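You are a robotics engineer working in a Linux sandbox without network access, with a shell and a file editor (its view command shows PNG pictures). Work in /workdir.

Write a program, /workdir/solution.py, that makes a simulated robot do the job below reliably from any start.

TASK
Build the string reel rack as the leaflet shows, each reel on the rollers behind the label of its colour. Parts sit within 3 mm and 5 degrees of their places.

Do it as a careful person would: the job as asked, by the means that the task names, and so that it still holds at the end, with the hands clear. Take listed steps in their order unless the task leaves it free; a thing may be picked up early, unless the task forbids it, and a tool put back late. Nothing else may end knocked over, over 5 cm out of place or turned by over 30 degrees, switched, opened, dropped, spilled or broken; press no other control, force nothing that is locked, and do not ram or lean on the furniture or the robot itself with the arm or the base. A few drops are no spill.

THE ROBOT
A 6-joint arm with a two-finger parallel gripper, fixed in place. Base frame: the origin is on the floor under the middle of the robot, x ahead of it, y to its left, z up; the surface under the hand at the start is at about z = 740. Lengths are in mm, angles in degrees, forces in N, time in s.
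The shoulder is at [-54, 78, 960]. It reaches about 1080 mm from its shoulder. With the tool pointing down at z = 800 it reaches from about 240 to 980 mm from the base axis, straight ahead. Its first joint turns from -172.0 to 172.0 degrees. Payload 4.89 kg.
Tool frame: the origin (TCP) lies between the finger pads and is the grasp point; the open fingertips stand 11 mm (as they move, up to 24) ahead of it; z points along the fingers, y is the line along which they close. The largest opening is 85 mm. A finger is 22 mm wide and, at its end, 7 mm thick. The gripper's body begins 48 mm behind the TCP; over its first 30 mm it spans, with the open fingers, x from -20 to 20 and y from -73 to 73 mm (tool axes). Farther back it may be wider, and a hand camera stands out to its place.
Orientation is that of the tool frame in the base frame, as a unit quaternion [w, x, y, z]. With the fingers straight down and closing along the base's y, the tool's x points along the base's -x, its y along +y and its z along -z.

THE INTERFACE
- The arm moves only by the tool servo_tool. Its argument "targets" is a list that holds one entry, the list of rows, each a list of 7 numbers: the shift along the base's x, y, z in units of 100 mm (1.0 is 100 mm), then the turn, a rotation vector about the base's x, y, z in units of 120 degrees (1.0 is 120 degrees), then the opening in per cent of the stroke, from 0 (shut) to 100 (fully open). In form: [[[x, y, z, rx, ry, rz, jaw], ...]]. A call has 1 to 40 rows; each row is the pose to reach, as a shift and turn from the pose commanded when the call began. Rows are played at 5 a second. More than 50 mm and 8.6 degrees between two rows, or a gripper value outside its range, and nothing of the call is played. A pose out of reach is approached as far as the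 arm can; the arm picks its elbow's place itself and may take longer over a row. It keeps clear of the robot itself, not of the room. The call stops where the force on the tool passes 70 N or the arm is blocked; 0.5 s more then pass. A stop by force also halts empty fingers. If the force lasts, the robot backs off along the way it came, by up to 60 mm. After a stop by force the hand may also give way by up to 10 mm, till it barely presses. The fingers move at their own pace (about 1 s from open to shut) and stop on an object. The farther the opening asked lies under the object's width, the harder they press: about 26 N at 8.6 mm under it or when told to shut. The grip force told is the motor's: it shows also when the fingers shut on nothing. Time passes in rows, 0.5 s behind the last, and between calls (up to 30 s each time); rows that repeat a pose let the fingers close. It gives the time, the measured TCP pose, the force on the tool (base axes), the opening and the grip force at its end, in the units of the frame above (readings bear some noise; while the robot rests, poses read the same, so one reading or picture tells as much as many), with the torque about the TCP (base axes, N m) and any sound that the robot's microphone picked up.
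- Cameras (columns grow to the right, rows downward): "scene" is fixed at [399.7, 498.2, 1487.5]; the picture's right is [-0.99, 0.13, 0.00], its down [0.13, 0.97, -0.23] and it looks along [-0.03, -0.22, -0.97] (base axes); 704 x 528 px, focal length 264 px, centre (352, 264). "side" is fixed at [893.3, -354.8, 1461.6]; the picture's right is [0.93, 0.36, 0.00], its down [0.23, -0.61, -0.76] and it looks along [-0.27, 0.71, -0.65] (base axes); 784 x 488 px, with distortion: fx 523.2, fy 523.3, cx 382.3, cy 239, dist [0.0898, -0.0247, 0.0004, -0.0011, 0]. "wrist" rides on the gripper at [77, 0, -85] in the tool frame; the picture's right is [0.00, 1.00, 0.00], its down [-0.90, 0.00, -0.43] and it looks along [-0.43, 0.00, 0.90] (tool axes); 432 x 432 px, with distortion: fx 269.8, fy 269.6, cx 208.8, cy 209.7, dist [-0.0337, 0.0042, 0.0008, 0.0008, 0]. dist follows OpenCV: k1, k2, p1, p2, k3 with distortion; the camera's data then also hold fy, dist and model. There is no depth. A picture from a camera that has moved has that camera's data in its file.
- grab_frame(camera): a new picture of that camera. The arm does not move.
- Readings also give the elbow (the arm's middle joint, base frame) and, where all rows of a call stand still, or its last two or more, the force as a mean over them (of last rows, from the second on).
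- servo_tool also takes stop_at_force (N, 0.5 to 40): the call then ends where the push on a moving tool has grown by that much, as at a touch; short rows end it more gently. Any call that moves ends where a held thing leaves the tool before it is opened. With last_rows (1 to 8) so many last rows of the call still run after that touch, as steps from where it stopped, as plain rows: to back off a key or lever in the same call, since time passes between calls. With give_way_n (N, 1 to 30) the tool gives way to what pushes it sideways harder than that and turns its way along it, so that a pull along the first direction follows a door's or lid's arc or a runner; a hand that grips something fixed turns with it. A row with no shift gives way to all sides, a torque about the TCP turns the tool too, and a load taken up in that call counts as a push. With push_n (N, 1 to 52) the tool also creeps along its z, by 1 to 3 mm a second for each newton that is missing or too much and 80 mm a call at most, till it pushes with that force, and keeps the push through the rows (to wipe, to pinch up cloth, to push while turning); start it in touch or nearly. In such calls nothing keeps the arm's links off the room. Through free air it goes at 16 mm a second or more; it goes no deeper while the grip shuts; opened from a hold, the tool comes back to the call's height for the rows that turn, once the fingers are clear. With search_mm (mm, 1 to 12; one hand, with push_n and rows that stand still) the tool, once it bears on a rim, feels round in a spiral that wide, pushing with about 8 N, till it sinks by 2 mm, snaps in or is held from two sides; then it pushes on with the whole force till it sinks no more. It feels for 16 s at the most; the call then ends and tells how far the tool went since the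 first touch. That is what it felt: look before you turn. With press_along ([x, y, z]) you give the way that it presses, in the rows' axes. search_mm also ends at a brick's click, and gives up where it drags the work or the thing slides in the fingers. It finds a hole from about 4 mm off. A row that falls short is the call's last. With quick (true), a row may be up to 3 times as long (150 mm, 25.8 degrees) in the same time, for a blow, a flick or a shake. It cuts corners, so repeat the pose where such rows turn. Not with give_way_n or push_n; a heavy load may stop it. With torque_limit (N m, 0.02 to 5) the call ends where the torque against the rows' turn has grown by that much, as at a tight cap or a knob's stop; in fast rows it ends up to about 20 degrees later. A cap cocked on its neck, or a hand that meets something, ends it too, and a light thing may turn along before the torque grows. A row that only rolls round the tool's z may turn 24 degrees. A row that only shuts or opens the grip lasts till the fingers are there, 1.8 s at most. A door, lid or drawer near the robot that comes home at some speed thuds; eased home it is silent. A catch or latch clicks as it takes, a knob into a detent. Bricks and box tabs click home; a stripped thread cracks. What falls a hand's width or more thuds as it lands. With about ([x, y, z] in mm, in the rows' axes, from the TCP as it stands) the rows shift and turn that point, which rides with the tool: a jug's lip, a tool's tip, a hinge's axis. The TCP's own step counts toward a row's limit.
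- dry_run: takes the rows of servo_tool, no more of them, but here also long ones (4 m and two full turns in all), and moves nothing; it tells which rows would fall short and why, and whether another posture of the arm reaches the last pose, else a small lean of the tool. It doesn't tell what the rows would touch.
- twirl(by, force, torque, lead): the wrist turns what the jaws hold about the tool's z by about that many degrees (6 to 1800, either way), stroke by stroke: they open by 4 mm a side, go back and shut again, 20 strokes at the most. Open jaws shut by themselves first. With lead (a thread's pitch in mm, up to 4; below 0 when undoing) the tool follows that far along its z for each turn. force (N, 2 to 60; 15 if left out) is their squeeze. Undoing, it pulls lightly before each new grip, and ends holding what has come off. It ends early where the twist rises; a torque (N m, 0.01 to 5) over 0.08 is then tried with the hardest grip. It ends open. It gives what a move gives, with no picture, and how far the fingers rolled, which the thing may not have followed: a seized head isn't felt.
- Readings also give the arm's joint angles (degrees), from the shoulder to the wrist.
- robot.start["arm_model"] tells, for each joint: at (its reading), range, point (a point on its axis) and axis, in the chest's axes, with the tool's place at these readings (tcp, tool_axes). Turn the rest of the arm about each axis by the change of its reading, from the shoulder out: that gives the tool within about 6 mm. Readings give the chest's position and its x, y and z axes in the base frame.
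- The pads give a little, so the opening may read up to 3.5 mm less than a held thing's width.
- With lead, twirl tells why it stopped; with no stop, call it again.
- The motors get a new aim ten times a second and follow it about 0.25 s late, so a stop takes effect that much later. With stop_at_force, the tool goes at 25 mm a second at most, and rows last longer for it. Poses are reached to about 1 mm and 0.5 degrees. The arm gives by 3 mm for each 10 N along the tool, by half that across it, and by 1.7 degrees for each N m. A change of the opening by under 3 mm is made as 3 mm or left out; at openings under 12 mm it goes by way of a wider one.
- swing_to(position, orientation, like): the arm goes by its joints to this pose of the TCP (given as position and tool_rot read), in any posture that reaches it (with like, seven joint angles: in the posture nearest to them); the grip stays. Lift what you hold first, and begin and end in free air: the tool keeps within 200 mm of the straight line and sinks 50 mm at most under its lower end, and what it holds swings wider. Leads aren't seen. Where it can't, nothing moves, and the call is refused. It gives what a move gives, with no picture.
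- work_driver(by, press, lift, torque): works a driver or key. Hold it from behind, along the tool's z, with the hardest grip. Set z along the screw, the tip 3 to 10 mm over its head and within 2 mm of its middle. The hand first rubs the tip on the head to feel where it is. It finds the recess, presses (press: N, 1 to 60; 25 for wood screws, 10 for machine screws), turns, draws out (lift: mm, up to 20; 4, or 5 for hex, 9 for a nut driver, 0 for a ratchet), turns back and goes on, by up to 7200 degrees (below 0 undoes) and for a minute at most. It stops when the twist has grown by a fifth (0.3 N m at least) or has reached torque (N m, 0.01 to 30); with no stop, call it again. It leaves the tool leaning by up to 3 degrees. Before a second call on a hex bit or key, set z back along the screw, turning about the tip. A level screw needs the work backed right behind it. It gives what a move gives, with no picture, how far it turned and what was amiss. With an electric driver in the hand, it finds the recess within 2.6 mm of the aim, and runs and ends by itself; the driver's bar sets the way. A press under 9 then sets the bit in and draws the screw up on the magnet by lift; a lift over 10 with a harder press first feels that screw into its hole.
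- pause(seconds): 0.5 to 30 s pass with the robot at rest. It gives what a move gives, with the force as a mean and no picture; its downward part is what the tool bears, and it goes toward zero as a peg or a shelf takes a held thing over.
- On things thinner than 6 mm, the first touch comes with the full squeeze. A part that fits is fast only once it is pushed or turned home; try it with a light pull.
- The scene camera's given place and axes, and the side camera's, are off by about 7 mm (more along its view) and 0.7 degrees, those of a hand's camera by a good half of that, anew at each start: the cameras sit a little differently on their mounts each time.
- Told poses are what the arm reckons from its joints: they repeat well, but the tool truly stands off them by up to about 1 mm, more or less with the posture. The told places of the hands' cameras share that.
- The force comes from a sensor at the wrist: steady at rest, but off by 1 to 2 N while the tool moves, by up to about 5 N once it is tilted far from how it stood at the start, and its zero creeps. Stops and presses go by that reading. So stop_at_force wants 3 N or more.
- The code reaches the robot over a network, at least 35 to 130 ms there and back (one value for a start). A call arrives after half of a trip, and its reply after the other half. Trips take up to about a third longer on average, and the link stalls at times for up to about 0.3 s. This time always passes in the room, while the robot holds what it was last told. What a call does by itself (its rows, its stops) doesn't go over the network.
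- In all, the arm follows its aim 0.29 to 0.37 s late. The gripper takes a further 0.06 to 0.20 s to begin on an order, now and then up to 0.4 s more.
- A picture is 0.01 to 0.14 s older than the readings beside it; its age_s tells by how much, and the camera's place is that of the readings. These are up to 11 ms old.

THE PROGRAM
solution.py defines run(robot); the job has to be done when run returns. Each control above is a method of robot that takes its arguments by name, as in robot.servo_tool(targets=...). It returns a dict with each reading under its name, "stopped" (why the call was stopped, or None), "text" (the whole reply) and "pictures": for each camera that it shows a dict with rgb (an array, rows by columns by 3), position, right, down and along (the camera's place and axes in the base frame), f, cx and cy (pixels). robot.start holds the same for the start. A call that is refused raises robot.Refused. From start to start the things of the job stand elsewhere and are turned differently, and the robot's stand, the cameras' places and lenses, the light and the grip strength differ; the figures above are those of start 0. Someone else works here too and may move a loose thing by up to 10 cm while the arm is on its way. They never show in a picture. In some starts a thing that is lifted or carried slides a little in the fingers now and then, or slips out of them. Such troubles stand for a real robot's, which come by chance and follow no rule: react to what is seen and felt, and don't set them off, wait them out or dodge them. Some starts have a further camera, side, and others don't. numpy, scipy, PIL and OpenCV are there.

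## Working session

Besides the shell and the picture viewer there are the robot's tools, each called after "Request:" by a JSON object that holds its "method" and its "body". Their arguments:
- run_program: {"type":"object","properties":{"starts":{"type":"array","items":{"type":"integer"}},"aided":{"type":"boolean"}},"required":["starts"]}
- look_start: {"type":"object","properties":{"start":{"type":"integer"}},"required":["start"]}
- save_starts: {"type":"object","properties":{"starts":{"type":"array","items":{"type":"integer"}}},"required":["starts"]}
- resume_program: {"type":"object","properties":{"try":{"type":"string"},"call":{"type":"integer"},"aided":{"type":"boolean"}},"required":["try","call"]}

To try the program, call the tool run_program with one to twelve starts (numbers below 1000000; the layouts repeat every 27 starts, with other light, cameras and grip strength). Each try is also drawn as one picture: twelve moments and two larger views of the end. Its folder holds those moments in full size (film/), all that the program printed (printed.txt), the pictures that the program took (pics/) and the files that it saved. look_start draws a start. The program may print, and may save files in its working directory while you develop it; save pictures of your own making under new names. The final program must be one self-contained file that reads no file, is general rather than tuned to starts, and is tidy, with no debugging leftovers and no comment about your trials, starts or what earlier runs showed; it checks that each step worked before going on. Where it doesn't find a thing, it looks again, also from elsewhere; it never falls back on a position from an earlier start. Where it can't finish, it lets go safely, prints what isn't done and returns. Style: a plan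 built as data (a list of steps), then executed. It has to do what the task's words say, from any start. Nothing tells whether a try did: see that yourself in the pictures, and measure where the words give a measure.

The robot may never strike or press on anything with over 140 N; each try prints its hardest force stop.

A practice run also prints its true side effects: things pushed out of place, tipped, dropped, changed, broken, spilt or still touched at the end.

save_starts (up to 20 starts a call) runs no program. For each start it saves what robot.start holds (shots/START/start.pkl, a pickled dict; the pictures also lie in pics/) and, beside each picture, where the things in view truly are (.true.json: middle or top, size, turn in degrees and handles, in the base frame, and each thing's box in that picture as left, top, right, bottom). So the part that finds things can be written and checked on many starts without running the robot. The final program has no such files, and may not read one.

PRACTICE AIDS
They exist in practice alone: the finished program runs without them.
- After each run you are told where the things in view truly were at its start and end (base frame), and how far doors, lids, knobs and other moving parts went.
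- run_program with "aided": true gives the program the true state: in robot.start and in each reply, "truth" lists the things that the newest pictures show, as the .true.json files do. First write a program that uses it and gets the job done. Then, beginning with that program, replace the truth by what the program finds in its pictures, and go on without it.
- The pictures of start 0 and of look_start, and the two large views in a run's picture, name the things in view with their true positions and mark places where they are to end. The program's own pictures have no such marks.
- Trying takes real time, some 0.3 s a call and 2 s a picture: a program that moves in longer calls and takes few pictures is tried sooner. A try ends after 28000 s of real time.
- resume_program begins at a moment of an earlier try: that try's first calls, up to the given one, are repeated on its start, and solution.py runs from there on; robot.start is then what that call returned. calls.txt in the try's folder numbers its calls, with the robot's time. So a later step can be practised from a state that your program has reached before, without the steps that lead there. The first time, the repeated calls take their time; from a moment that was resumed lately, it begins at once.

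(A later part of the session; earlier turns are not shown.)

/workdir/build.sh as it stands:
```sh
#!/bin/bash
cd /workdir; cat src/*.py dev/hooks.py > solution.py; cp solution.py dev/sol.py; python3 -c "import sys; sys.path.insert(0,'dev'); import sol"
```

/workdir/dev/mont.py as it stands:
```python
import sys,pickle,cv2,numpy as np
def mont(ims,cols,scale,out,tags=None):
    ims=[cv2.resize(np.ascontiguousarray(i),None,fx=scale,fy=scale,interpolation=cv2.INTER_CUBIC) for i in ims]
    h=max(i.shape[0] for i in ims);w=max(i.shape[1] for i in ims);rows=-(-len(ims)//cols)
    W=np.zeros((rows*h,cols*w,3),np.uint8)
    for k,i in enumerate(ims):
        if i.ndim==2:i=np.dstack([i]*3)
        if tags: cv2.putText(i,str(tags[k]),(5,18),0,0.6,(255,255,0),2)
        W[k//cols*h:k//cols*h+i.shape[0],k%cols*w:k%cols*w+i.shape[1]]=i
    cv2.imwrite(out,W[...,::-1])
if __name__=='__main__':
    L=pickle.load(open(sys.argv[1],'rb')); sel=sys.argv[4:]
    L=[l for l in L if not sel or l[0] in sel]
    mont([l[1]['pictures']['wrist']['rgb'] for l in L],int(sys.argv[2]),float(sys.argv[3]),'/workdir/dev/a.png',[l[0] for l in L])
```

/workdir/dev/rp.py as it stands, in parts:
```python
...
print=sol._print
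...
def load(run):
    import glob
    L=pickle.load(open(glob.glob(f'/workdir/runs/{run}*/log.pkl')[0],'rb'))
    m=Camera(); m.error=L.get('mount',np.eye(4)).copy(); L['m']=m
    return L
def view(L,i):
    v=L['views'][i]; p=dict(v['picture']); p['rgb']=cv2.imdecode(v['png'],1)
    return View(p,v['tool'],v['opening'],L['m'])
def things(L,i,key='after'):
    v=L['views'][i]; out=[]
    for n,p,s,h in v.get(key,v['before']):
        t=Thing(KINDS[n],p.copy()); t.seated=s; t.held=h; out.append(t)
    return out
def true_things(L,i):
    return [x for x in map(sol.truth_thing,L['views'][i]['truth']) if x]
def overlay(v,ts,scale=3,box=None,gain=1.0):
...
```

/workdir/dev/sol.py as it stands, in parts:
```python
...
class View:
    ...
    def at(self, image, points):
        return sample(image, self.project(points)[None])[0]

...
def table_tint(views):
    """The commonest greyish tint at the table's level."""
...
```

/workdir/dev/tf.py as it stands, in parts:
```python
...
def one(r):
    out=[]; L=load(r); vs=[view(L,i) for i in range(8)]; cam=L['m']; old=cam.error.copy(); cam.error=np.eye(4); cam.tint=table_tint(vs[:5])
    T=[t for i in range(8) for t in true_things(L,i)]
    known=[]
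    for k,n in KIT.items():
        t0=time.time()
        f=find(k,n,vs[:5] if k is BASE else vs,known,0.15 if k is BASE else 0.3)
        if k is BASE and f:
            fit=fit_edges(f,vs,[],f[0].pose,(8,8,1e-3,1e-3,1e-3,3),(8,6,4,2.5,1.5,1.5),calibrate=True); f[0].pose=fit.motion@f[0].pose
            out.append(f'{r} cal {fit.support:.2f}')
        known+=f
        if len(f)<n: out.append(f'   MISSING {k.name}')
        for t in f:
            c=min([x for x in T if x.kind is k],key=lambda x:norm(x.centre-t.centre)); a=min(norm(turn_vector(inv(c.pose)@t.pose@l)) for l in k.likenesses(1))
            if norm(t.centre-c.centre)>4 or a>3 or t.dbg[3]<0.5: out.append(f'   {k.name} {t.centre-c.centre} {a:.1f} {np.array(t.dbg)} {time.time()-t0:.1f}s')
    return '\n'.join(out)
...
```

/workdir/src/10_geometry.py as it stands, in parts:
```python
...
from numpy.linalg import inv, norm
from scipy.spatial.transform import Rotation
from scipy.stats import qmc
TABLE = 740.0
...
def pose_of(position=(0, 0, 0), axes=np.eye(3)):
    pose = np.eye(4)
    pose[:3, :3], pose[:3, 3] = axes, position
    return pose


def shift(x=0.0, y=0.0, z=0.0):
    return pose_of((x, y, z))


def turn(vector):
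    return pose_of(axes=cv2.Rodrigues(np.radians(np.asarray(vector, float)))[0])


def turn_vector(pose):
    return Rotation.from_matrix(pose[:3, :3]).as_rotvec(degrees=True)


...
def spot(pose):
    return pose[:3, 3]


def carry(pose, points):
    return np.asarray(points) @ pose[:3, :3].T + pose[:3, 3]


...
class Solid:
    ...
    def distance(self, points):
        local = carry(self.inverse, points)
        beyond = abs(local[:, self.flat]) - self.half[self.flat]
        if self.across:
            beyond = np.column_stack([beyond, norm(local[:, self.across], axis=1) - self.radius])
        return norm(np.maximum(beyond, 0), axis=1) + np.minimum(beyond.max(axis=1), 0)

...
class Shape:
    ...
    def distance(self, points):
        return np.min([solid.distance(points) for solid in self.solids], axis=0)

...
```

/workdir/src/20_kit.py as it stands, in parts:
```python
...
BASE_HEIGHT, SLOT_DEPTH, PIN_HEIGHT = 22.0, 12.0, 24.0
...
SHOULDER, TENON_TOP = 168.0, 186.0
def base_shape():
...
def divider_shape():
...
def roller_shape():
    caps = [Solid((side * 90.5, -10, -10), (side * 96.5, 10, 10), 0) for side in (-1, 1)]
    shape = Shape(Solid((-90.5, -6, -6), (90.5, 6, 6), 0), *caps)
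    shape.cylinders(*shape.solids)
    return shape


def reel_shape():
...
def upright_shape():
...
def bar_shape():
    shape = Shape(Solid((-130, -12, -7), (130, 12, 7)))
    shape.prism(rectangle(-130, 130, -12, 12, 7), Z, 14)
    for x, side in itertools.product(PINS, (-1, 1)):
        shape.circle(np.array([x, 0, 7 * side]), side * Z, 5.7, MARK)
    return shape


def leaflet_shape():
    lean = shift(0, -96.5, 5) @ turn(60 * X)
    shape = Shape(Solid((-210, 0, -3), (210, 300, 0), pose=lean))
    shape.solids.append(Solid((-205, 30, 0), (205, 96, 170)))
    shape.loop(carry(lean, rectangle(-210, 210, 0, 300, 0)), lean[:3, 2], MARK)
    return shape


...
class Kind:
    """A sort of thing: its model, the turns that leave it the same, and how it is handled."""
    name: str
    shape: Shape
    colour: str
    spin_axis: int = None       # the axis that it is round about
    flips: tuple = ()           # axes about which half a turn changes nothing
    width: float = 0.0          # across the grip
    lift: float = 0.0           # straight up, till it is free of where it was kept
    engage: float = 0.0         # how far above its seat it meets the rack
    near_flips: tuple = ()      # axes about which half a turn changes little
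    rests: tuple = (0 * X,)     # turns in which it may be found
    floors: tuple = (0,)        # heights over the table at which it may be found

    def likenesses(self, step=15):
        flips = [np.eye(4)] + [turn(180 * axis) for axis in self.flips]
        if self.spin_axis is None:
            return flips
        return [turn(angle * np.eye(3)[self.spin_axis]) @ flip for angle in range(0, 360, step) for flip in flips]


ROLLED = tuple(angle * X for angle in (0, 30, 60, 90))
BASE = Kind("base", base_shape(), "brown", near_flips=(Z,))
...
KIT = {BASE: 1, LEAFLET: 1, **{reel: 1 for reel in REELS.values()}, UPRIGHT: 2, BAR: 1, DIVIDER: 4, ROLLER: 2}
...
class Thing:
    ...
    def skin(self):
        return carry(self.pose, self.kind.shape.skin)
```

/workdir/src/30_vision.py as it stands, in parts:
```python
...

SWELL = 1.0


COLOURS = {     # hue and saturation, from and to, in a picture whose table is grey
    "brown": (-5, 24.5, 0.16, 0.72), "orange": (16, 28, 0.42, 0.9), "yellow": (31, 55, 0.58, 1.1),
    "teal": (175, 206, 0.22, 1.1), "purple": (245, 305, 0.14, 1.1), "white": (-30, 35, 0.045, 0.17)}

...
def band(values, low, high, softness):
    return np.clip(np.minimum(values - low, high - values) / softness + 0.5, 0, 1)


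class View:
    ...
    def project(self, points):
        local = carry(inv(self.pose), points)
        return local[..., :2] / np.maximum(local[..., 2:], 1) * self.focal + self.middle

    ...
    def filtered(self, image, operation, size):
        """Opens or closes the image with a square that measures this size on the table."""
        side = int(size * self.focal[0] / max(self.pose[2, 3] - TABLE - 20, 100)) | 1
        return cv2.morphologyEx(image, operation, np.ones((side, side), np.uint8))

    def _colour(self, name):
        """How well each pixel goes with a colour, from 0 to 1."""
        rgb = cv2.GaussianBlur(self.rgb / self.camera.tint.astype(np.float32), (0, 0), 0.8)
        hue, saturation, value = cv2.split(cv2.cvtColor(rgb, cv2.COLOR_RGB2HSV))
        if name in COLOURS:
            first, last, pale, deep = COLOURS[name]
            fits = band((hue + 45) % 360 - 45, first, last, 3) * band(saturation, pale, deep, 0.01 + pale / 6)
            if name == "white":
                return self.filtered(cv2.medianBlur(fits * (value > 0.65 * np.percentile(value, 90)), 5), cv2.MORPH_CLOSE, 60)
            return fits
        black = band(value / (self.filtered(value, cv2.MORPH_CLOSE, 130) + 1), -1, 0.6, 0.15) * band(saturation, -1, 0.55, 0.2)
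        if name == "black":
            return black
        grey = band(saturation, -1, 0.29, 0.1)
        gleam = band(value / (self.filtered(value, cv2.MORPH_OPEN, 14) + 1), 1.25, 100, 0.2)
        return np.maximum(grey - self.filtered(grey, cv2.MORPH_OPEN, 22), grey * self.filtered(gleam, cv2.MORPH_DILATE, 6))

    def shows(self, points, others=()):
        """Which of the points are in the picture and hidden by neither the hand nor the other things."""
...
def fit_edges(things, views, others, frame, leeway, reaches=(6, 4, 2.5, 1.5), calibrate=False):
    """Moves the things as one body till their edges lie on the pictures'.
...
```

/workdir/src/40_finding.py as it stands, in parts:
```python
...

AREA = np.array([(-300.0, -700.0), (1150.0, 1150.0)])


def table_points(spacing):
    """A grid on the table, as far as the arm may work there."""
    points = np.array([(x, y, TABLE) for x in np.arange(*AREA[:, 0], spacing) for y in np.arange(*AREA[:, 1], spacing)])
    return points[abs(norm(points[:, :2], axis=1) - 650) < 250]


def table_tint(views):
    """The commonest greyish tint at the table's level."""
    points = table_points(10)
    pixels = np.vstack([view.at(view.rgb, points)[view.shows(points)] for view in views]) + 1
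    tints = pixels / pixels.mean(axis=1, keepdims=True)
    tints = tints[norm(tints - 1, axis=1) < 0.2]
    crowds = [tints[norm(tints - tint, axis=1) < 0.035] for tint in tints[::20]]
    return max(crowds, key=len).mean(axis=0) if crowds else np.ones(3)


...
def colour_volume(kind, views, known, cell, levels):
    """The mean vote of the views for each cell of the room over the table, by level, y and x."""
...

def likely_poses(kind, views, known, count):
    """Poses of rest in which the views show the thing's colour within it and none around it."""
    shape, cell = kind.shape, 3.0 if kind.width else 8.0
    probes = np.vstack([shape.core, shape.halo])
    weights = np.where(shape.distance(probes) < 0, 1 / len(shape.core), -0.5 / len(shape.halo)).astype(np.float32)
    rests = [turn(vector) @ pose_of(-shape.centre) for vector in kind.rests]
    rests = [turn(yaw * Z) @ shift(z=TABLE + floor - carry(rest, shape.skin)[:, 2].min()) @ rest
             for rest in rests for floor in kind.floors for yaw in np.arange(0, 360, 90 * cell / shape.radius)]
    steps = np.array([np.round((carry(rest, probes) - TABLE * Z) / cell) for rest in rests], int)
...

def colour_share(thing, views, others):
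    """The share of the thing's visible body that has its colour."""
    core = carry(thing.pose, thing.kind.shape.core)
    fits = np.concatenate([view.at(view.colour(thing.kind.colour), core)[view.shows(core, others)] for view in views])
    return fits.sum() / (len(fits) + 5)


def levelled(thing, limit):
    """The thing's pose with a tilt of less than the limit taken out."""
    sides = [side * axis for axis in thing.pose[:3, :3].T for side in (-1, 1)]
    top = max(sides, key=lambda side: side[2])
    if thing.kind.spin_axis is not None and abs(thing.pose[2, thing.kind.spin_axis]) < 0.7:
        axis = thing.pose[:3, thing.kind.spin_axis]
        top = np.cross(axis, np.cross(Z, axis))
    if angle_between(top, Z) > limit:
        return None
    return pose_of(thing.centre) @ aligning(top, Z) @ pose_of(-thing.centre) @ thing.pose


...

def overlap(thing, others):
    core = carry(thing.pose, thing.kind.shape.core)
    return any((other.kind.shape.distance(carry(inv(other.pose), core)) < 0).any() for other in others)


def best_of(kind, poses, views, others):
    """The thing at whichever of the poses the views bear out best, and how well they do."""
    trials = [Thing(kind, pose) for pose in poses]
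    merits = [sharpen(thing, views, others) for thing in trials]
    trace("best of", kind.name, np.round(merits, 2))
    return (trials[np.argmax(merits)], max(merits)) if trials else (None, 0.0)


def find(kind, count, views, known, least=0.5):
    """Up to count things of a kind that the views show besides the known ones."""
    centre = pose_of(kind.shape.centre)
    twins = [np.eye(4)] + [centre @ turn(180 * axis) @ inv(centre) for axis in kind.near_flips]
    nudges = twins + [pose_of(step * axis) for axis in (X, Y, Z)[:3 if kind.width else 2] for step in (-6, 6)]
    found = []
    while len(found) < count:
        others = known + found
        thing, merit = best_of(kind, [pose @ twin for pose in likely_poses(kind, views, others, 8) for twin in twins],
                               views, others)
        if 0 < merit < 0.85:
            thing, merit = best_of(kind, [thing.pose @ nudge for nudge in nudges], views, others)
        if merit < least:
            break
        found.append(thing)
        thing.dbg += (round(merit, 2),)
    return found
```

```bash
cd /workdir && python3 - <<'EOF'
p='src/20_kit.py'; s=open(p).read()
s=s.replace("    near_flips: tuple = ()      # axes about which half a turn changes little\n","")
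a=s.index('ROLLED = '); b=s.index("KIT = {")
s=s[:a]+'''BASE = Kind("base", base_shape(), "brown")
LEAFLET = Kind("leaflet", leaflet_shape(), "white", floors=(3.5,))
DIVIDER = Kind("divider", divider_shape(), "black", None, (Z,), 16, 70, SLOT_DEPTH,
               (30 * X, 60 * X, 90 * X, 180 * X, 90 * Y), (0, 8, BASE_HEIGHT))
ROLLER = Kind("roller", roller_shape(), "steel", 0, (Z,), 12, 40, 20, (), (0, 8))
UPRIGHT = Kind("upright", upright_shape(), "yellow", 2, (), 20, 70, PIN_HEIGHT, (90 * X,), (0, 8))
BAR = Kind("top bar", bar_shape(), "brown", None, (X, Y, Z), 24, 40, TENON_TOP - SHOULDER, (30 * X, 90 * X), (0, 8, 16))
REELS = {colour: Kind(f"{colour} reel", reel_shape(), colour, 1, (Z,), 30, 75, 14, (30 * X, 90 * X), (0, 8))
         for colour in ("teal", "purple", "orange")}
'''+s[b:]
s=s.replace("    rests: tuple = (0 * X,)     # turns in which it may be found\n","    tumbles: tuple = ()         # turns in which it may lie when it does not stand as in the rack\n")
open(p,'w').write(s)
p='src/40_finding.py'; s=open(p).read()
s=s.replace("AREA = np.array([(-300.0, -700.0), (1150.0, 1150.0)])","AREA = np.array([(-200.0, -500.0), (1100.0, 1100.0)])")
a=s.index("def likely_poses"); b=s.index("def colour_share")
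s=s[:a]+'''def best_places(shape, rests, volume, cell, count):
    """The rests, shifted to where the volume has the colour within the shape and none around it."""
    probes, row = np.vstack([shape.core, shape.halo]), volume.shape[2]
    weights = np.where(shape.distance(probes) < 0, 1 / len(shape.core), -0.5 / len(shape.halo)).astype(np.float32)
    hopeful, trials = [np.flatnonzero(layer > 0.35) for layer in volume], []
    for rest in rests:
        steps = np.round((carry(rest, probes) - TABLE * Z) / cell).astype(int)
        steps[:, 2] = steps[:, 2].clip(0, len(volume) - 1)
        cells = hopeful[round(steps[weights > 0, 2].mean())]
        scores = volume.take(cells[:, None] + steps @ (1, row, volume[0].size), mode="clip") @ weights
        places = np.column_stack([cells % row, cells // row]) * cell + AREA[0]
        while len(scores) and scores.max() > 0.3:
            place = places[scores.argmax()]
            trials.append((scores.max(), shift(*place) @ rest))
            scores[norm(places - place, axis=1) < 6 * cell] = 0
    trials = np.array([pose for _, pose in sorted(trials, key=lambda trial: -trial[0])[:3000]])
    poses = []
    while len(trials) and len(poses) < count:
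        poses.append(trials[0])
        relative = inv(trials[0]) @ trials
        cores = np.einsum("nij,kj->nki", relative[:, :3, :3], shape.core) + relative[:, None, :3, 3]
        trials = trials[shape.distance(cores.reshape(-1, 3)).reshape(len(trials), -1).max(axis=1) > 3 * cell]
    return poses


def likely_poses(kind, views, known, tumbles, count):
    """For each of the tumbles, so many poses at which the colours suggest a thing of this kind."""
    shape = kind.shape
    cell = shape.solids[0].half.min() / 2 if kind.width else 8.0
    rests = [turn(tumble) @ pose_of(-shape.centre) for tumble in tumbles]
    heights = [carry(rest, shape.skin)[:, 2] for rest in rests]
    volume = colour_volume(kind, views, known, cell, int((np.ptp(heights, axis=1).max() + max(kind.floors)) / cell) + 4)
    yaws = np.arange(0, 360, 90 * cell / shape.radius)
    for rest, height in zip(rests, heights):
        turned = [shift(z=TABLE + floor - height.min()) @ turn(yaw * Z) @ rest for floor in kind.floors for yaw in yaws]
        for pose in best_places(shape, turned, volume, cell, count):
            yield pose
            if pose[2, 2] < 0.99 or kind is BASE:
                yield about(carry(pose, shape.centre), turn(180 * Z)) @ pose


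'''+s[b:]
a=s.index("def levelled")
s=s[:a]+'''def overlap(thing, others):
    core = carry(thing.pose, thing.kind.shape.core)
    return any((other.kind.shape.distance(carry(inv(other.pose), core)) < -2).any() for other in others)


def sharpened(kind, pose, views, others, leeway, reaches):
    """How well the views bear out a thing near this pose, from 0 to 1, and that thing."""
    thing = Thing(kind, pose)
    views = [view for view in views if view.shows(carry(pose, kind.shape.core)).any()]
    if len(views) < 2:
        return 0.0, thing
    fit = fit_edges([thing], views, others, pose_of(thing.centre), leeway, reaches)
    thing.pose = fit.motion @ pose
    merit = fit.support * fit.samples / (fit.samples + 20) * np.sqrt(colour_share(thing, views, others))
    thing.dbg = (fit.support, fit.samples, colour_share(thing, views, others), merit)
    return merit * (not overlap(thing, others)), thing


def readings(kind, pose, views, others):
    """Ways to explain a rough pose, each with its merit: resting level on a floor, or lying anyhow."""
    if not kind.width:
        yield sharpened(kind, pose, views, others, (15, 15, FIXED, FIXED, FIXED, 5), (20, 14, 9, 6, 4, 2))
        return
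    usual = 1.0 if pose[2, 2] > 0.99 else 0.88
    merit, thing = sharpened(kind, pose, views, others, (5, 5, 3, FIXED, FIXED, 5), (5, 3.5, 2))
    drop = min((thing.skin[:, 2].min() - TABLE - floor for floor in kind.floors), key=abs)
    merit, level = sharpened(kind, shift(z=-drop) @ thing.pose, views, others, LEVEL, (3, 2, 1.5))
    yield usual * merit, level
    if merit < 0.75:
        merit, thing = sharpened(kind, thing.pose, views, others, (5, 5, 4, 8, 8, 5), (4, 3, 2, 1.5))
        yield 0.85 * merit, thing


def find_one(kind, views, known):
    """The thing of this kind that the views bear out best besides the known ones, with its merit."""
    best = (0.0, None)
    for tumbles, count in (([0 * X], 4), (kind.tumbles, 2)):
        for pose in likely_poses(kind, views, known, tumbles, count) if tumbles else ():
            best = max(best, *readings(kind, pose, views, known), key=lambda reading: reading[0])
            if best[0] > SURE:
                return best
    if best[1]:
        for pose in [best[1].pose @ pose_of(step * axis) for axis in (X, Y) for step in (-6, 6)]:
            best = max(best, *readings(kind, pose, views, known), key=lambda reading: reading[0])
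    return best


def find(kind, count, views, known, least=0.5):
    found = []
    while len(found) < count:
        merit, thing = find_one(kind, views, known + found)
        if merit < least:
            break
        found.append(thing)
    return found
'''
s=s.replace("AREA = ","SURE = 0.72\nAREA = ",1)
open(p,'w').write(s)
p='src/30_vision.py'; s=open(p).read()
s=s.replace("SWELL = 1.0\n","SWELL = 1.0\nFIXED = 1e-4\nLEVEL = (5, 5, FIXED, FIXED, FIXED, 3)\n")
open(p,'w').write(s)
p='src/10_geometry.py'; s=open(p).read()
s=s.replace('''def turn_vector(''','''def about(point, motion):
    return pose_of(point) @ motion @ pose_of(-point)


def turn_vector(''')
open(p,'w').write(s)
EOF
./build.sh; cd dev; time OMP_NUM_THREADS=1 python3 tf.py 008 009 010
```

```text
008_start0 cal 0.99
009_start1 cal 0.99
   MISSING orange reel
   divider [178.47 114.11 -10.8 ] 176.8 [  0.46 285.     0.93   0.41] 6.6s
009_start2 cal 0.99
   MISSING orange reel
010_start11 cal 0.98
   base [-1.05 -0.26 -0.  ] 0.4 [   0.42 1645.      0.87    0.38] 1.6s
   orange reel [ 1.23 -0.05 -3.89] 1.4 [  0.91 186.     0.81   0.74] 1.2s
   top bar [ 0.12 -0.06  1.06] 7.0 [  0.88 746.     0.88   0.8 ] 4.7s
010_start13 cal 0.98
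   base [-0.43 -0.14 -0.  ] 0.2 [   0.54 1460.      0.86    0.49] 1.7s
010_start15 cal 0.97
   leaflet [-43.89  31.55   0.  ] 0.1 [  0.69 336.     0.76   0.57] 0.9s
010_start16 cal 1.00
010_start17 cal 0.99
   base [ 0.14  0.4  -0.  ] 0.2 [   0.52 1180.      0.88    0.48] 1.4s
   teal reel [ 2.85  0.53 -8.  ] 0.5 [  0.7  188.     0.93   0.61] 1.0s
   MISSING orange reel
   divider [-0.22 -0.98  4.  ] 149.6 [  0.81 503.     0.95   0.76] 11.1s
010_start23 cal 0.99
   base [ 0.85  0.06 -0.  ] 0.4 [   0.5  1686.      0.85    0.46] 1.6s
   teal reel [ 2.1   0.46 -8.  ] 0.2 [  0.69 248.     0.96   0.62] 1.3s
   orange reel [0.23 0.41 0.  ] 0.0 [  0.58 229.     0.88   0.5 ] 1.3s
   roller [1.05 0.18 0.  ] 0.2 [  0.64 520.     0.61   0.48] 2.8s
010_start24 cal 1.00
   teal reel [-0.75  0.7   0.  ] 0.2 [  0.5  236.     0.95   0.45] 1.0s
010_start26 cal 0.95
010_start3 cal 0.99
010_start6 cal 0.95
   orange reel [ 4.99 -1.78 -8.  ] 0.2 [  0.76 140.     0.92   0.64] 1.1s
   MISSING divider
   roller [ 0.43 -0.82  0.  ] 0.5 [  0.61 743.     0.68   0.49] 4.1s
010_start7 cal 0.97
   MISSING orange reel
010_start8 cal 0.99
real	2m43.011s
user	5m15.463s
sys	0m0.618s
```

```bash
cd /workdir/dev; cat > t.py <<'EOF'
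from rp import *
ims=[]
for r in ('009_start1','010_start6'):
    L=load(r); vs=[view(L,i) for i in range(8)]; L['m'].tint=table_tint(vs[:5])
    T=things(L,7); D=[t for t in T if t.kind is DIVIDER]; O=[t for t in T if t.kind is not DIVIDER]
    f=find(DIVIDER,4,vs,O,0.5)
    for d in D:
        print(d.centre,[ (round(m,2),np.array(t.dbg),t.centre-d.centre) for m,t in readings(DIVIDER,d.pose,vs,[t for t in T if t is not d])], min(norm(x.centre-d.centre) for x in f).round())
    print([spot(p) for p in likely_poses(DIVIDER,vs,O+f,[0*X],4)])
    for i in (2,3,4):
        v=vs[i]; im=overlay(v,f,2,gain=1.5); e=cv2.resize(v.colour('black')*v.free,None,fx=2,fy=2); im[...,2]=np.maximum(im[...,2],e*160); ims.append(im)
mont(ims,3,0.6,'a.png',['']*8)
EOF
python3 t.py
```

```text
[399. 762. 778.] [(np.float64(0.8), array([  0.94, 304.  ,   0.83,   0.8 ]), array([0.43, 0.34, 0.  ]))] 117.0
[349. 867. 770.] [(np.float64(0.84), array([  0.9 , 398.  ,   0.97,   0.84]), array([0.56, 0.29, 0.  ]))] 1.0
[245. 806. 770.] [(np.float64(0.85), array([  0.9 , 379.  ,   0.97,   0.85]), array([1.  , 0.33, 0.  ]))] 1.0
[453. 624. 778.] [(np.float64(0.84), array([  0.89, 618.  ,   0.94,   0.84]), array([ 0.18, -0.25,  0.  ]))] 0.0
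[array([628., 740., 770.]), array([636., 748., 770.]), array([632., 756., 778.]), array([620., 716., 770.])]
[467. 564. 778.] [(np.float64(0.76), array([  0.93, 587.  ,   0.73,   0.76]), array([ 0.54, -1.04,  0.  ]))] 1.0
[425. 768. 770.] [(np.float64(0.74), array([  0.82, 296.  ,   0.94,   0.74]), array([ 0.25, -1.16,  0.  ])), (np.float64(0.63), array([  0.82, 298.  ,   0.94,   0.75]), array([ 0.18, -1.75,  1.25]))] 1.0
[564. 616. 770.] [(np.float64(0.92), array([  0.98, 526.  ,   0.95,   0.92]), array([ 0.45, -0.93,  0.  ]))] 1.0
[517. 594. 778.] [(np.float64(0.6), array([  0.79, 647.  ,   0.62,   0.6 ]), array([ 0.3 , -0.33,  0.  ])), (np.float64(0.52), array([  0.8 , 649.  ,   0.61,   0.61]), array([ 0.22, -0.34,  0.73]))] 53.0
[array([696., 588., 770.]), array([684., 564., 770.]), array([692., 584., 778.]), array([680., 576., 792.])]
```

View /workdir/dev/a.png

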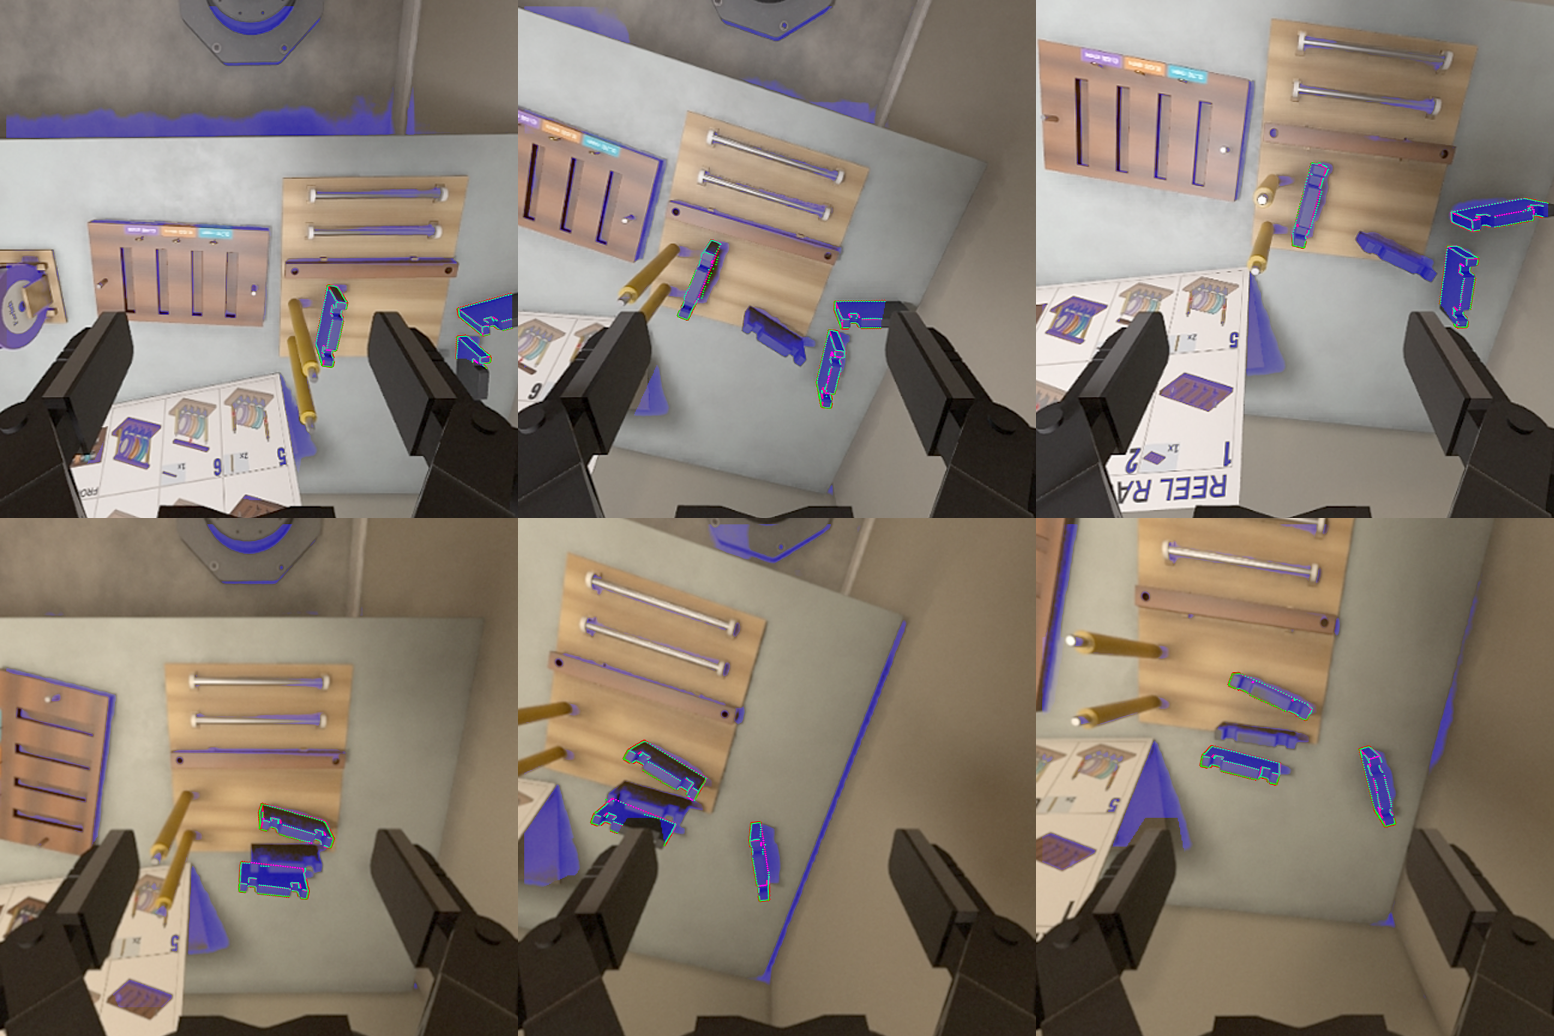

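```bash
cd /workdir && python3 - <<'EOF'
p='src/30_vision.py'; s=open(p).read()
a=s.index("        black = band("); b=s.index("        grey = band(")
s=s[:a]+'''        if name == "black":
            shade = value / (self.filtered(value, cv2.MORPH_CLOSE, 130) + 1)
            return band(shade * (1 + saturation), -1, 0.66, 0.15)
'''+s[b:]
open(p,'w').write(s)
p='src/40_finding.py'; s=open(p).read()
a=s.index("    trials = np.array([pose for _, pose"); b=s.index("def likely_poses")
s=s[:a]+'''    scores, trials = np.array([score for score, _ in trials]), np.array([pose for _, pose in trials])
    for _ in range(count):
        if not len(trials):
            break
        best = trials[scores.argmax()]
        yield best
        relative = inv(best) @ trials
        cores = np.einsum("nij,kj->nki", relative[:, :3, :3], shape.core) + relative[:, None, :3, 3]
        apart = shape.distance(cores.reshape(-1, 3)).reshape(len(trials), -1).max(axis=1)
        scores, trials = (scores - 0.15 * (apart < shape.radius))[apart > 3 * cell], trials[apart > 3 * cell]


'''+s[b:]
s=s.replace("(([0 * X], 4), (kind.tumbles, 2))","(([0 * X], 6), (kind.tumbles, 3))")
s=s.replace('''        for pose in [best[1].pose @ pose_of(step * axis) for axis in (X, Y) for step in (-6, 6)]:
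''','''        for pose in [best[1].pose @ pose_of((6 if kind.width else 40) * way) for way in (X, -X, Y, -Y)]:
''')
open(p,'w').write(s)
EOF
./build.sh; cd dev; sed -i 's/0.15 if k is BASE else 0.3/0.15 if k is BASE else 0.35/' tf.py; time OMP_NUM_THREADS=1 python3 tf.py 009 010_start6 010_start15 010_start17; cat > t.py <<'EOF'
from rp import *
ims=[]
for r in ('010_start24','010_start17'):
    L=load(r); vs=[view(L,i) for i in range(8)]; L['m'].tint=table_tint(vs[:5])
    T=things(L,7); D=[t for t in T if t.kind in REELS.values()]
    for i in (0,1,2):
        v=vs[i]; c=v.project(D[1].centre if i<2 else [t for t in T if t.kind is ROLLER][0].centre).clip(75,357); ims.append(overlay(v,T,3.4,(*(c-75),*(c+75)),gain=1.3)[:505,:505])
mont(ims,3,1,'a.png',['']*8)
EOF
python3 t.py
```

```text
009_start1 cal 0.99
   MISSING orange reel
009_start2 cal 0.99
   MISSING orange reel
010_start15 cal 0.97
   leaflet [-102.9    74.56    0.  ] 0.1 [  0.55 404.     0.7    0.44] 0.9s
010_start17 cal 0.99
   base [ 0.14  0.4  -0.  ] 0.2 [   0.52 1180.      0.88    0.48] 1.8s
   teal reel [ 2.85  0.53 -8.  ] 0.5 [  0.7  188.     0.93   0.61] 1.2s
   MISSING orange reel
   divider [-0.23 -0.98  4.  ] 149.6 [  0.81 503.     0.95   0.76] 7.7s
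010_start6 cal 0.95
   orange reel [ 4.99 -1.78 -8.  ] 0.2 [  0.76 140.     0.92   0.64] 1.2s
   roller [ 0.43 -0.82  0.  ] 0.5 [  0.61 743.     0.68   0.49] 4.1s
real	0m52.787s
user	1m32.374s
sys	0m0.326s
```

View /workdir/dev/a.png

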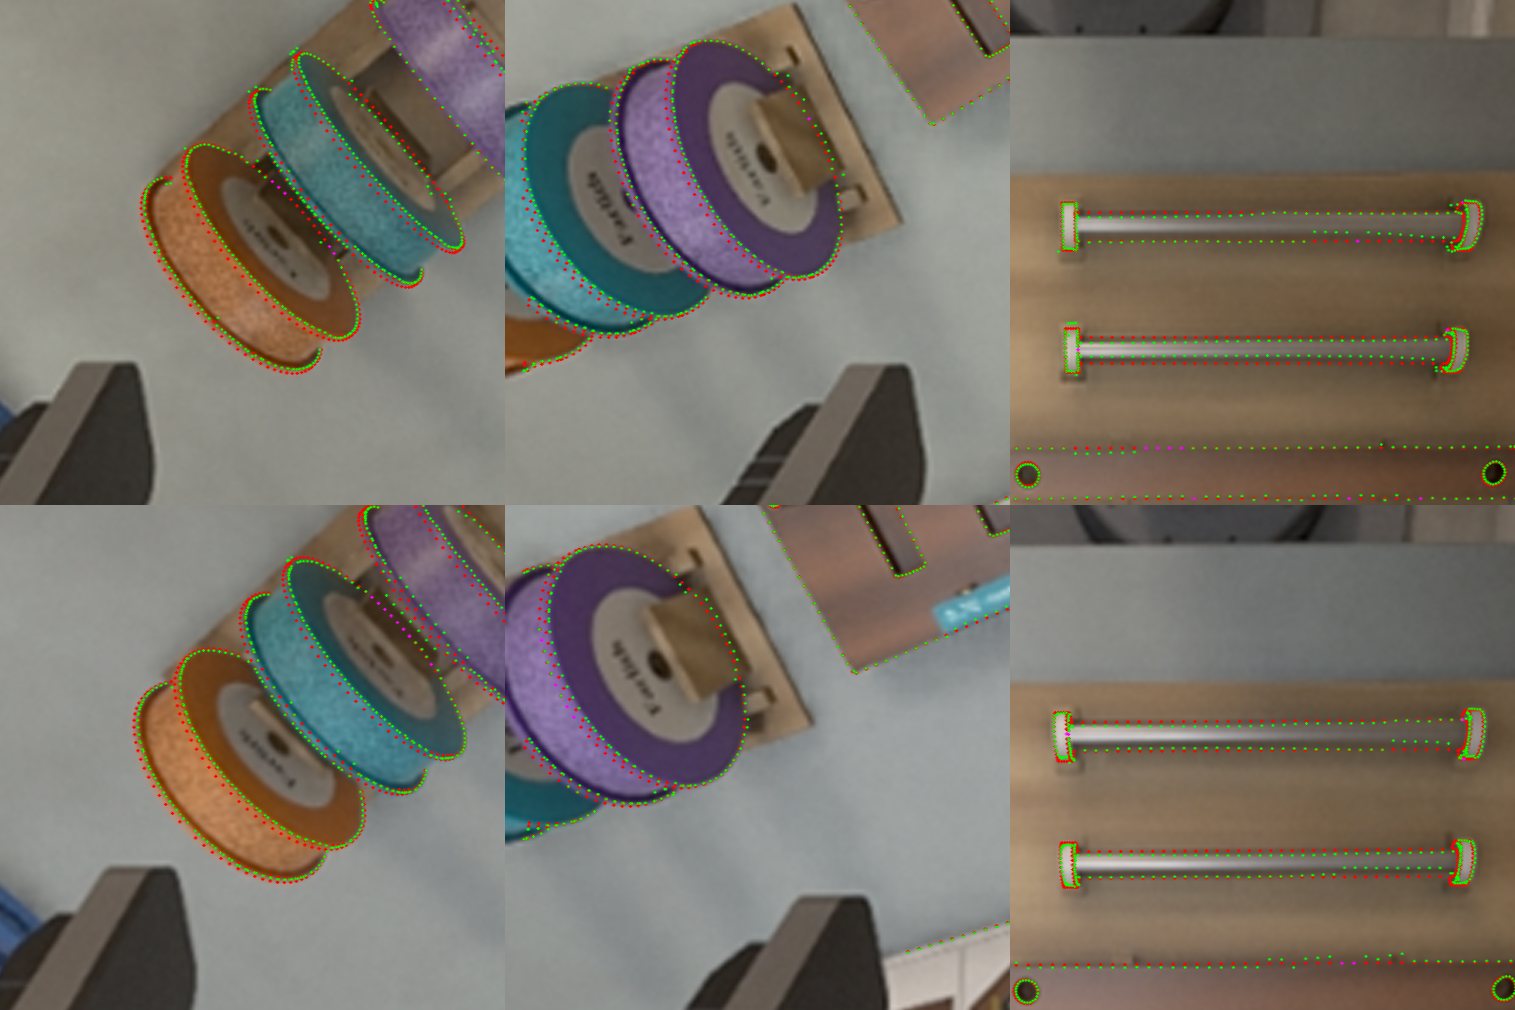

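```bash
cd /workdir/dev; cat > t.py <<'EOF'
from rp import *
import glob
ims=[]
for r in [r.split('/')[-1] for r in sorted(glob.glob('../runs/008*')+glob.glob('../runs/009*')+glob.glob('../runs/010*'))]:
    L=load(r); vs=[view(L,i) for i in range(8)]; L['m'].tint=table_tint(vs[:5])
    T=[t for i in range(8) for t in true_things(L,i) if t.kind is LEAFLET][:1]
    P=T[0].skin[::3]; H=[]
    for v in vs:
        hsv=cv2.cvtColor(cv2.GaussianBlur(v.rgb/L['m'].tint.astype(np.float32),(0,0),.8),cv2.COLOR_RGB2HSV); hsv[...,2]/=np.percentile(hsv[...,2],90); H.append(v.at(hsv,P)[v.shows(P)])
    H=np.vstack(H); print(r,np.percentile(H,[15,50,70],axis=0).T.round(2).tolist().__repr__()[:0],np.percentile(H,[15,50,70],axis=0).T.ravel())
    if r.endswith('15'):
      for i in range(8):
        v=vs[i]; im=overlay(v,T,1); e=v.colour('white')*v.free; im[...,0]*=(1-.7*e).round().astype(np.uint8); ims.append(im)
mont(ims,4,0.8,'a.png',['']*8)
EOF
python3 t.py
```

```text
008_start0  [15.82 18.48 20.81  0.09  0.11  0.15  0.77  1.18  1.29]
009_start1  [11.85 15.88 18.62  0.06  0.08  0.1   0.65  1.02  1.1 ]
009_start2  [ 5.46 12.9  20.47  0.06  0.08  0.11  0.64  1.03  1.15]
010_start11  [ 9.12 15.04 18.84  0.08  0.09  0.12  0.68  1.07  1.17]
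010_start13  [ 8.55 14.   18.95  0.06  0.08  0.11  0.73  1.1   1.23]
010_start15  [ 9.12 15.18 20.05  0.07  0.09  0.13  0.79  1.14  1.26]
010_start16  [  6.66  21.9  157.29   0.05   0.06   0.09   0.73   1.14   1.25]
010_start17  [13.75 17.11 19.14  0.09  0.11  0.13  0.64  1.02  1.12]
010_start23  [ 8.36 14.59 19.67  0.07  0.09  0.12  0.66  1.02  1.19]
010_start24  [12.45 16.36 19.43  0.09  0.11  0.14  0.7   1.15  1.26]
010_start26  [ 8.97 15.25 20.68  0.07  0.08  0.12  0.74  1.09  1.2 ]
010_start3  [ 7.71 13.16 19.03  0.06  0.08  0.1   0.63  0.99  1.07]
010_start6  [11.96 16.99 21.33  0.08  0.1   0.13  0.63  1.02  1.11]
010_start7  [ 6.4  14.6  20.54  0.06  0.08  0.1   0.63  1.01  1.1 ]
010_start8  [ 7.94 12.67 18.77  0.07  0.08  0.11  0.69  1.04  1.14]
```

View /workdir/dev/a.png

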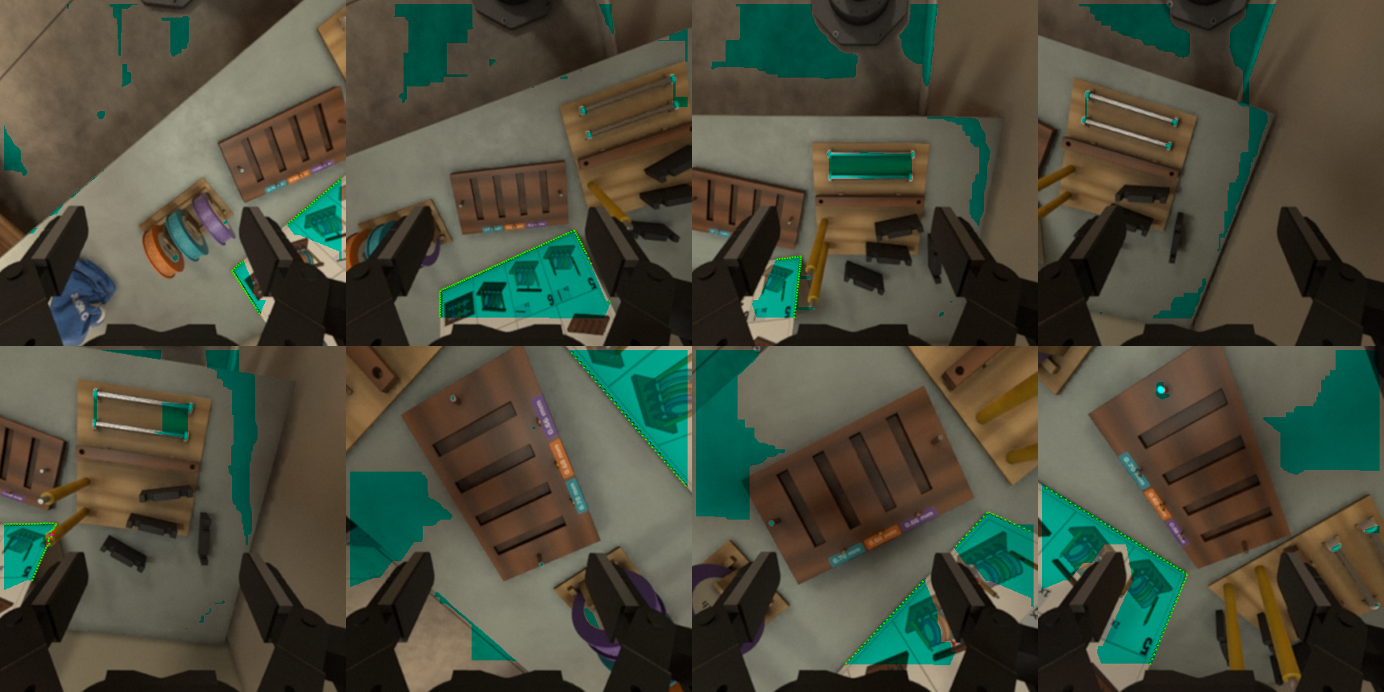

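```bash
cd /workdir/dev; cat > t.py <<'EOF'
from rp import *
L=load('010_start15'); vs=[view(L,i) for i in range(8)]; L['m'].tint=table_tint(vs[:5])
T=[t for i in range(8) for t in true_things(L,i) if t.kind is LEAFLET][0]; B=[t for t in things(L,7) if t.kind is BASE]
for p in [T.pose]+list(likely_poses(LEAFLET,vs,B,[0*X],6)):
    m,t=next(readings(LEAFLET,p,vs,B)); print(spot(inv(T.pose)@p),turn_vector(inv(T.pose)@p)[2].round(),round(m,2),spot(inv(T.pose)@t.pose),np.array(t.dbg))
print(len(LEAFLET.shape.halo),[(k.name,len(k.shape.halo)) for k in KIT])
EOF
python3 t.py
```

```text
[-0.  0.  0.] -0.0 0.88 [-0.2  -0.53  0.  ] [  0.98 348.     0.91   0.88]
[-123.5   -85.42    0.  ] 145.0 0.0 [-123.5   -85.42    0.  ] [0.   0.   0.86 0.  ]
[-117.53   22.2     0.  ] -87.0 0.0 [-112.76   18.25    0.  ] [  0.21 303.     0.76   0.18]
[-101.85   15.91    0.  ] -81.0 0.0 [-108.12    6.85   -0.  ] [  0.19 329.     0.67   0.14]
[-184.64   -2.8     0.  ] -0.0 0.35 [-187.41   -0.3     0.  ] [  0.48 444.     0.57   0.35]
[ -70.29 -153.08    0.  ] 164.0 0.16 [ -69.47 -147.6     0.  ] [ 0.22 73.    0.83  0.16]
[-112.88   12.78    0.  ] -95.0 0.13 [-114.38   21.35    0.  ] [  0.17 217.     0.71   0.13]
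15 [('base', 38), ('leaflet', 15), ('teal reel', 57), ('purple reel', 57), ('orange reel', 57), ('upright', 55), ('top bar', 60), ('divider', 55), ('roller', 45)]
```

```bash
cd /workdir && python3 - <<'EOF'
p='src/40_finding.py'; s=open(p).read()
s=s.replace('''    hopeful, trials = [np.flatnonzero(layer > 0.35) for layer in volume], []
''','''    around = np.ones((int(shape.radius / cell / 3) | 1,) * 2, np.uint8)
    hopeful, trials = [np.flatnonzero(cv2.dilate(layer, around) > 0.4) for layer in volume], []
''')
open(p,'w').write(s)
p='src/20_kit.py'; s=open(p).read()
s=s.replace("30, 75, 14, (30 * X, 90 * X), (0, 8))","30, 75, 14, (), (8,))")
open(p,'w').write(s)
EOF
./build.sh; cd dev; python3 t.py; time OMP_NUM_THREADS=1 python3 tf.py 008 009 010
```

```text
[-0.  0.  0.] -0.0 0.88 [-0.2  -0.53  0.  ] [  0.98 348.     0.91   0.88]
[-15.45  -7.08   0.  ] 5.0 0.88 [-0.2  -0.53  0.  ] [  0.98 348.     0.91   0.88]
[ -42.47 -139.74    0.  ] 156.0 0.0 [ -42.47 -139.74    0.  ] [0.   0.   0.83 0.  ]
[ 27.3  -14.43   0.  ] 11.0 0.13 [12.55 -3.46  0.  ] [  0.15 318.     0.79   0.13]
[ -24.81 -124.75    0.  ] 150.0 0.0 [ -24.81 -124.75    0.  ] [0.  0.  0.8 0. ]
[38.47  1.78  0.  ] 2.0 0.63 [31.62 -0.5   0.  ] [  0.7  357.     0.91   0.63]
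[-117.53   22.2     0.  ] -87.0 0.0 [-112.76   18.25    0.  ] [  0.21 303.     0.76   0.18]
15 [('base', 38), ('leaflet', 15), ('teal reel', 57), ('purple reel', 57), ('orange reel', 57), ('upright', 55), ('top bar', 60), ('divider', 55), ('roller', 45)]
008_start0 cal 0.99
009_start1 cal 0.99
   orange reel [-15.98  -9.23   0.  ] 5.4 [  0.51 188.     0.58   0.35] 0.6s
009_start2 cal 0.99
   MISSING orange reel
010_start11 cal 0.98
   base [-1.05 -0.26 -0.  ] 0.4 [   0.42 1645.      0.87    0.38] 1.9s
   top bar [ 0.12 -0.06  1.06] 7.0 [  0.88 746.     0.88   0.8 ] 10.1s
010_start13 cal 0.98
   base [-0.43 -0.15 -0.  ] 0.2 [   0.54 1460.      0.86    0.49] 2.1s
010_start15 cal 0.97
010_start16 cal 1.00
010_start17 cal 0.99
   base [ 0.14  0.4  -0.  ] 0.2 [   0.52 1180.      0.88    0.48] 1.8s
   teal reel [-3.39  2.26  0.27] 1.6 [  0.61 183.     0.91   0.53] 0.6s
   MISSING orange reel
   divider [-0.23 -0.98  4.  ] 149.6 [  0.81 503.     0.95   0.76] 9.3s
010_start23 cal 0.99
   base [ 0.85  0.06 -0.  ] 0.4 [   0.5  1686.      0.85    0.46] 2.3s
   orange reel [0.13 0.62 0.  ] 0.2 [  0.58 226.     0.87   0.49] 0.8s
   roller [1.05 0.18 0.  ] 0.2 [  0.64 520.     0.61   0.48] 3.4s
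010_start24 cal 1.00
   teal reel [-0.75  0.7   0.  ] 0.2 [  0.5  236.     0.95   0.45] 0.6s
010_start26 cal 0.95
010_start3 cal 0.99
010_start6 cal 0.95
   roller [ 0.43 -0.82  0.  ] 0.5 [  0.61 743.     0.68   0.49] 4.9s
010_start7 cal 0.97
   MISSING orange reel
010_start8 cal 0.99
real	2m55.988s
user	5m40.390s
sys	0m0.757s
```

```bash
cd /workdir && python3 - <<'EOF'
p='src/30_vision.py'; s=open(p).read()
s=s.replace('''"white": (-30, 35, 0.045, 0.17)}''','''"white": (-30, 35, 0.045, 0.17),
    "grey": (-90, 360, -1, 0.07)}''').replace("band(saturation, pale, deep, 0.01 + pale / 6)","band(saturation, pale, deep, 0.01 + max(pale, 0) / 6)")
open(p,'w').write(s)
p='src/40_finding.py'; s=open(p).read()
a=s.index("def table_points"); b=s.index("    pixels = np.vstack")
s=s[:a].rstrip("\n")+'''
TABLE_GRID = np.array([(x, y, TABLE) for x in np.arange(*AREA[:, 0], 10) for y in np.arange(*AREA[:, 1], 10)])


def table_tint(views):
    """The commonest greyish tint at the table's level."""
    points = TABLE_GRID[abs(norm(TABLE_GRID[:, :2], axis=1) - 650) < 250]
'''+s[b:]
s+='''

class Room:
    """Where the table is bare, and an outline within which there can be no wall."""

    def __init__(self, views, things):
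        seen = np.array([view.shows(TABLE_GRID, things) for view in views])
        grey = np.array([view.at(view.colour("grey"), TABLE_GRID) for view in views])
        bare = (grey * seen).sum(axis=0) > 0.6 * np.maximum(seen.sum(axis=0), 2)
        margins = KDTree(TABLE_GRID[~bare]).query(TABLE_GRID)[0]
        self.bare_spots = TABLE_GRID[margins > 65]
        within = np.vstack([TABLE_GRID[margins > 15], 150 * np.array([X, Y, -X, -Y]), *(thing.skin for thing in things)])
        self.outline = ConvexHull(within[:, :2]).equations
        self.middle = np.mean([0 * X, *(thing.centre for thing in things if thing.kind is BASE)], axis=0)

    def excess(self, points):
        """How far the points reach beyond the outline."""
        return (points[:, :2] @ self.outline[:, :2].T + self.outline[:, 2]).max()
'''
open(p,'w').write(s)
p='src/10_geometry.py'; s=open(p).read()
s=s.replace("from scipy.spatial.transform","from scipy.spatial import ConvexHull, KDTree\nfrom scipy.spatial.transform")
open(p,'w').write(s)
EOF
./build.sh; cd dev; cat > t.py <<'EOF'
from rp import *
import glob
ims=[];tags=[]
for r in [r.split('/')[-1] for r in sorted(glob.glob('../runs/008*')+glob.glob('../runs/009*')+glob.glob('../runs/010*'))]:
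    L=load(r); vs=[view(L,i) for i in range(8)]; L['m'].tint=table_tint(vs[:5])
    T=[t for t in things(L,7) if t.kind is not LEAFLET]+[t for i in range(8) for t in true_things(L,i) if t.kind is LEAFLET][:1]
    R=Room(vs,T); c=4; size=(325,400); plane=np.array([[c,0,AREA[0,0]],[0,c,AREA[0,1]],[0,0,TABLE],[0,0,1]])
    tot=sum(cv2.warpPerspective(np.dstack([v.rgb*v.free[...,None],v.free]).astype(np.float32),v.lens@inv(v.pose)[:3]@plane,size,flags=cv2.WARP_INVERSE_MAP|1) for v in vs[:5])
    im=np.ascontiguousarray((1.4*tot[...,:3]/(tot[...,3:]+1e-3)).clip(0,255).astype(np.uint8))
    g=np.stack(np.meshgrid(np.arange(size[0]),np.arange(size[1])),-1)*c+AREA[0]; e=(g@R.outline[:,:2].T+R.outline[:,2]).max(-1); im[abs(e)<3]=(255,0,0)
    for p in R.bare_spots: q=((p[:2]-AREA[0])/c).astype(int); im[q[1],q[0]]=(0,255,0)
    ims.append(np.ascontiguousarray(im[::-1])); tags.append(r)
mont(ims,5,1,'a.png',tags)
EOF
python3 t.py; cd ../runs; grep -h "fit part\|fit rack" 00[89]*/trace.txt 010*/trace.txt | awk '{print $3, int($4*10)/10}' | sort | uniq -c | tr '\n' ';'
```

```text
      1 part 0.2;      1 part 0.3;      3 part 0.6;     22 part 0.7;     71 part 0.8;     82 part 0.9;      2 part 1;      1 rack 0.3;      2 rack 0.4;      3 rack 0.5;      8 rack 0.6;     73 rack 0.7;    177 rack 0.8;    130 rack 0.9;      2 rack 1;
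```

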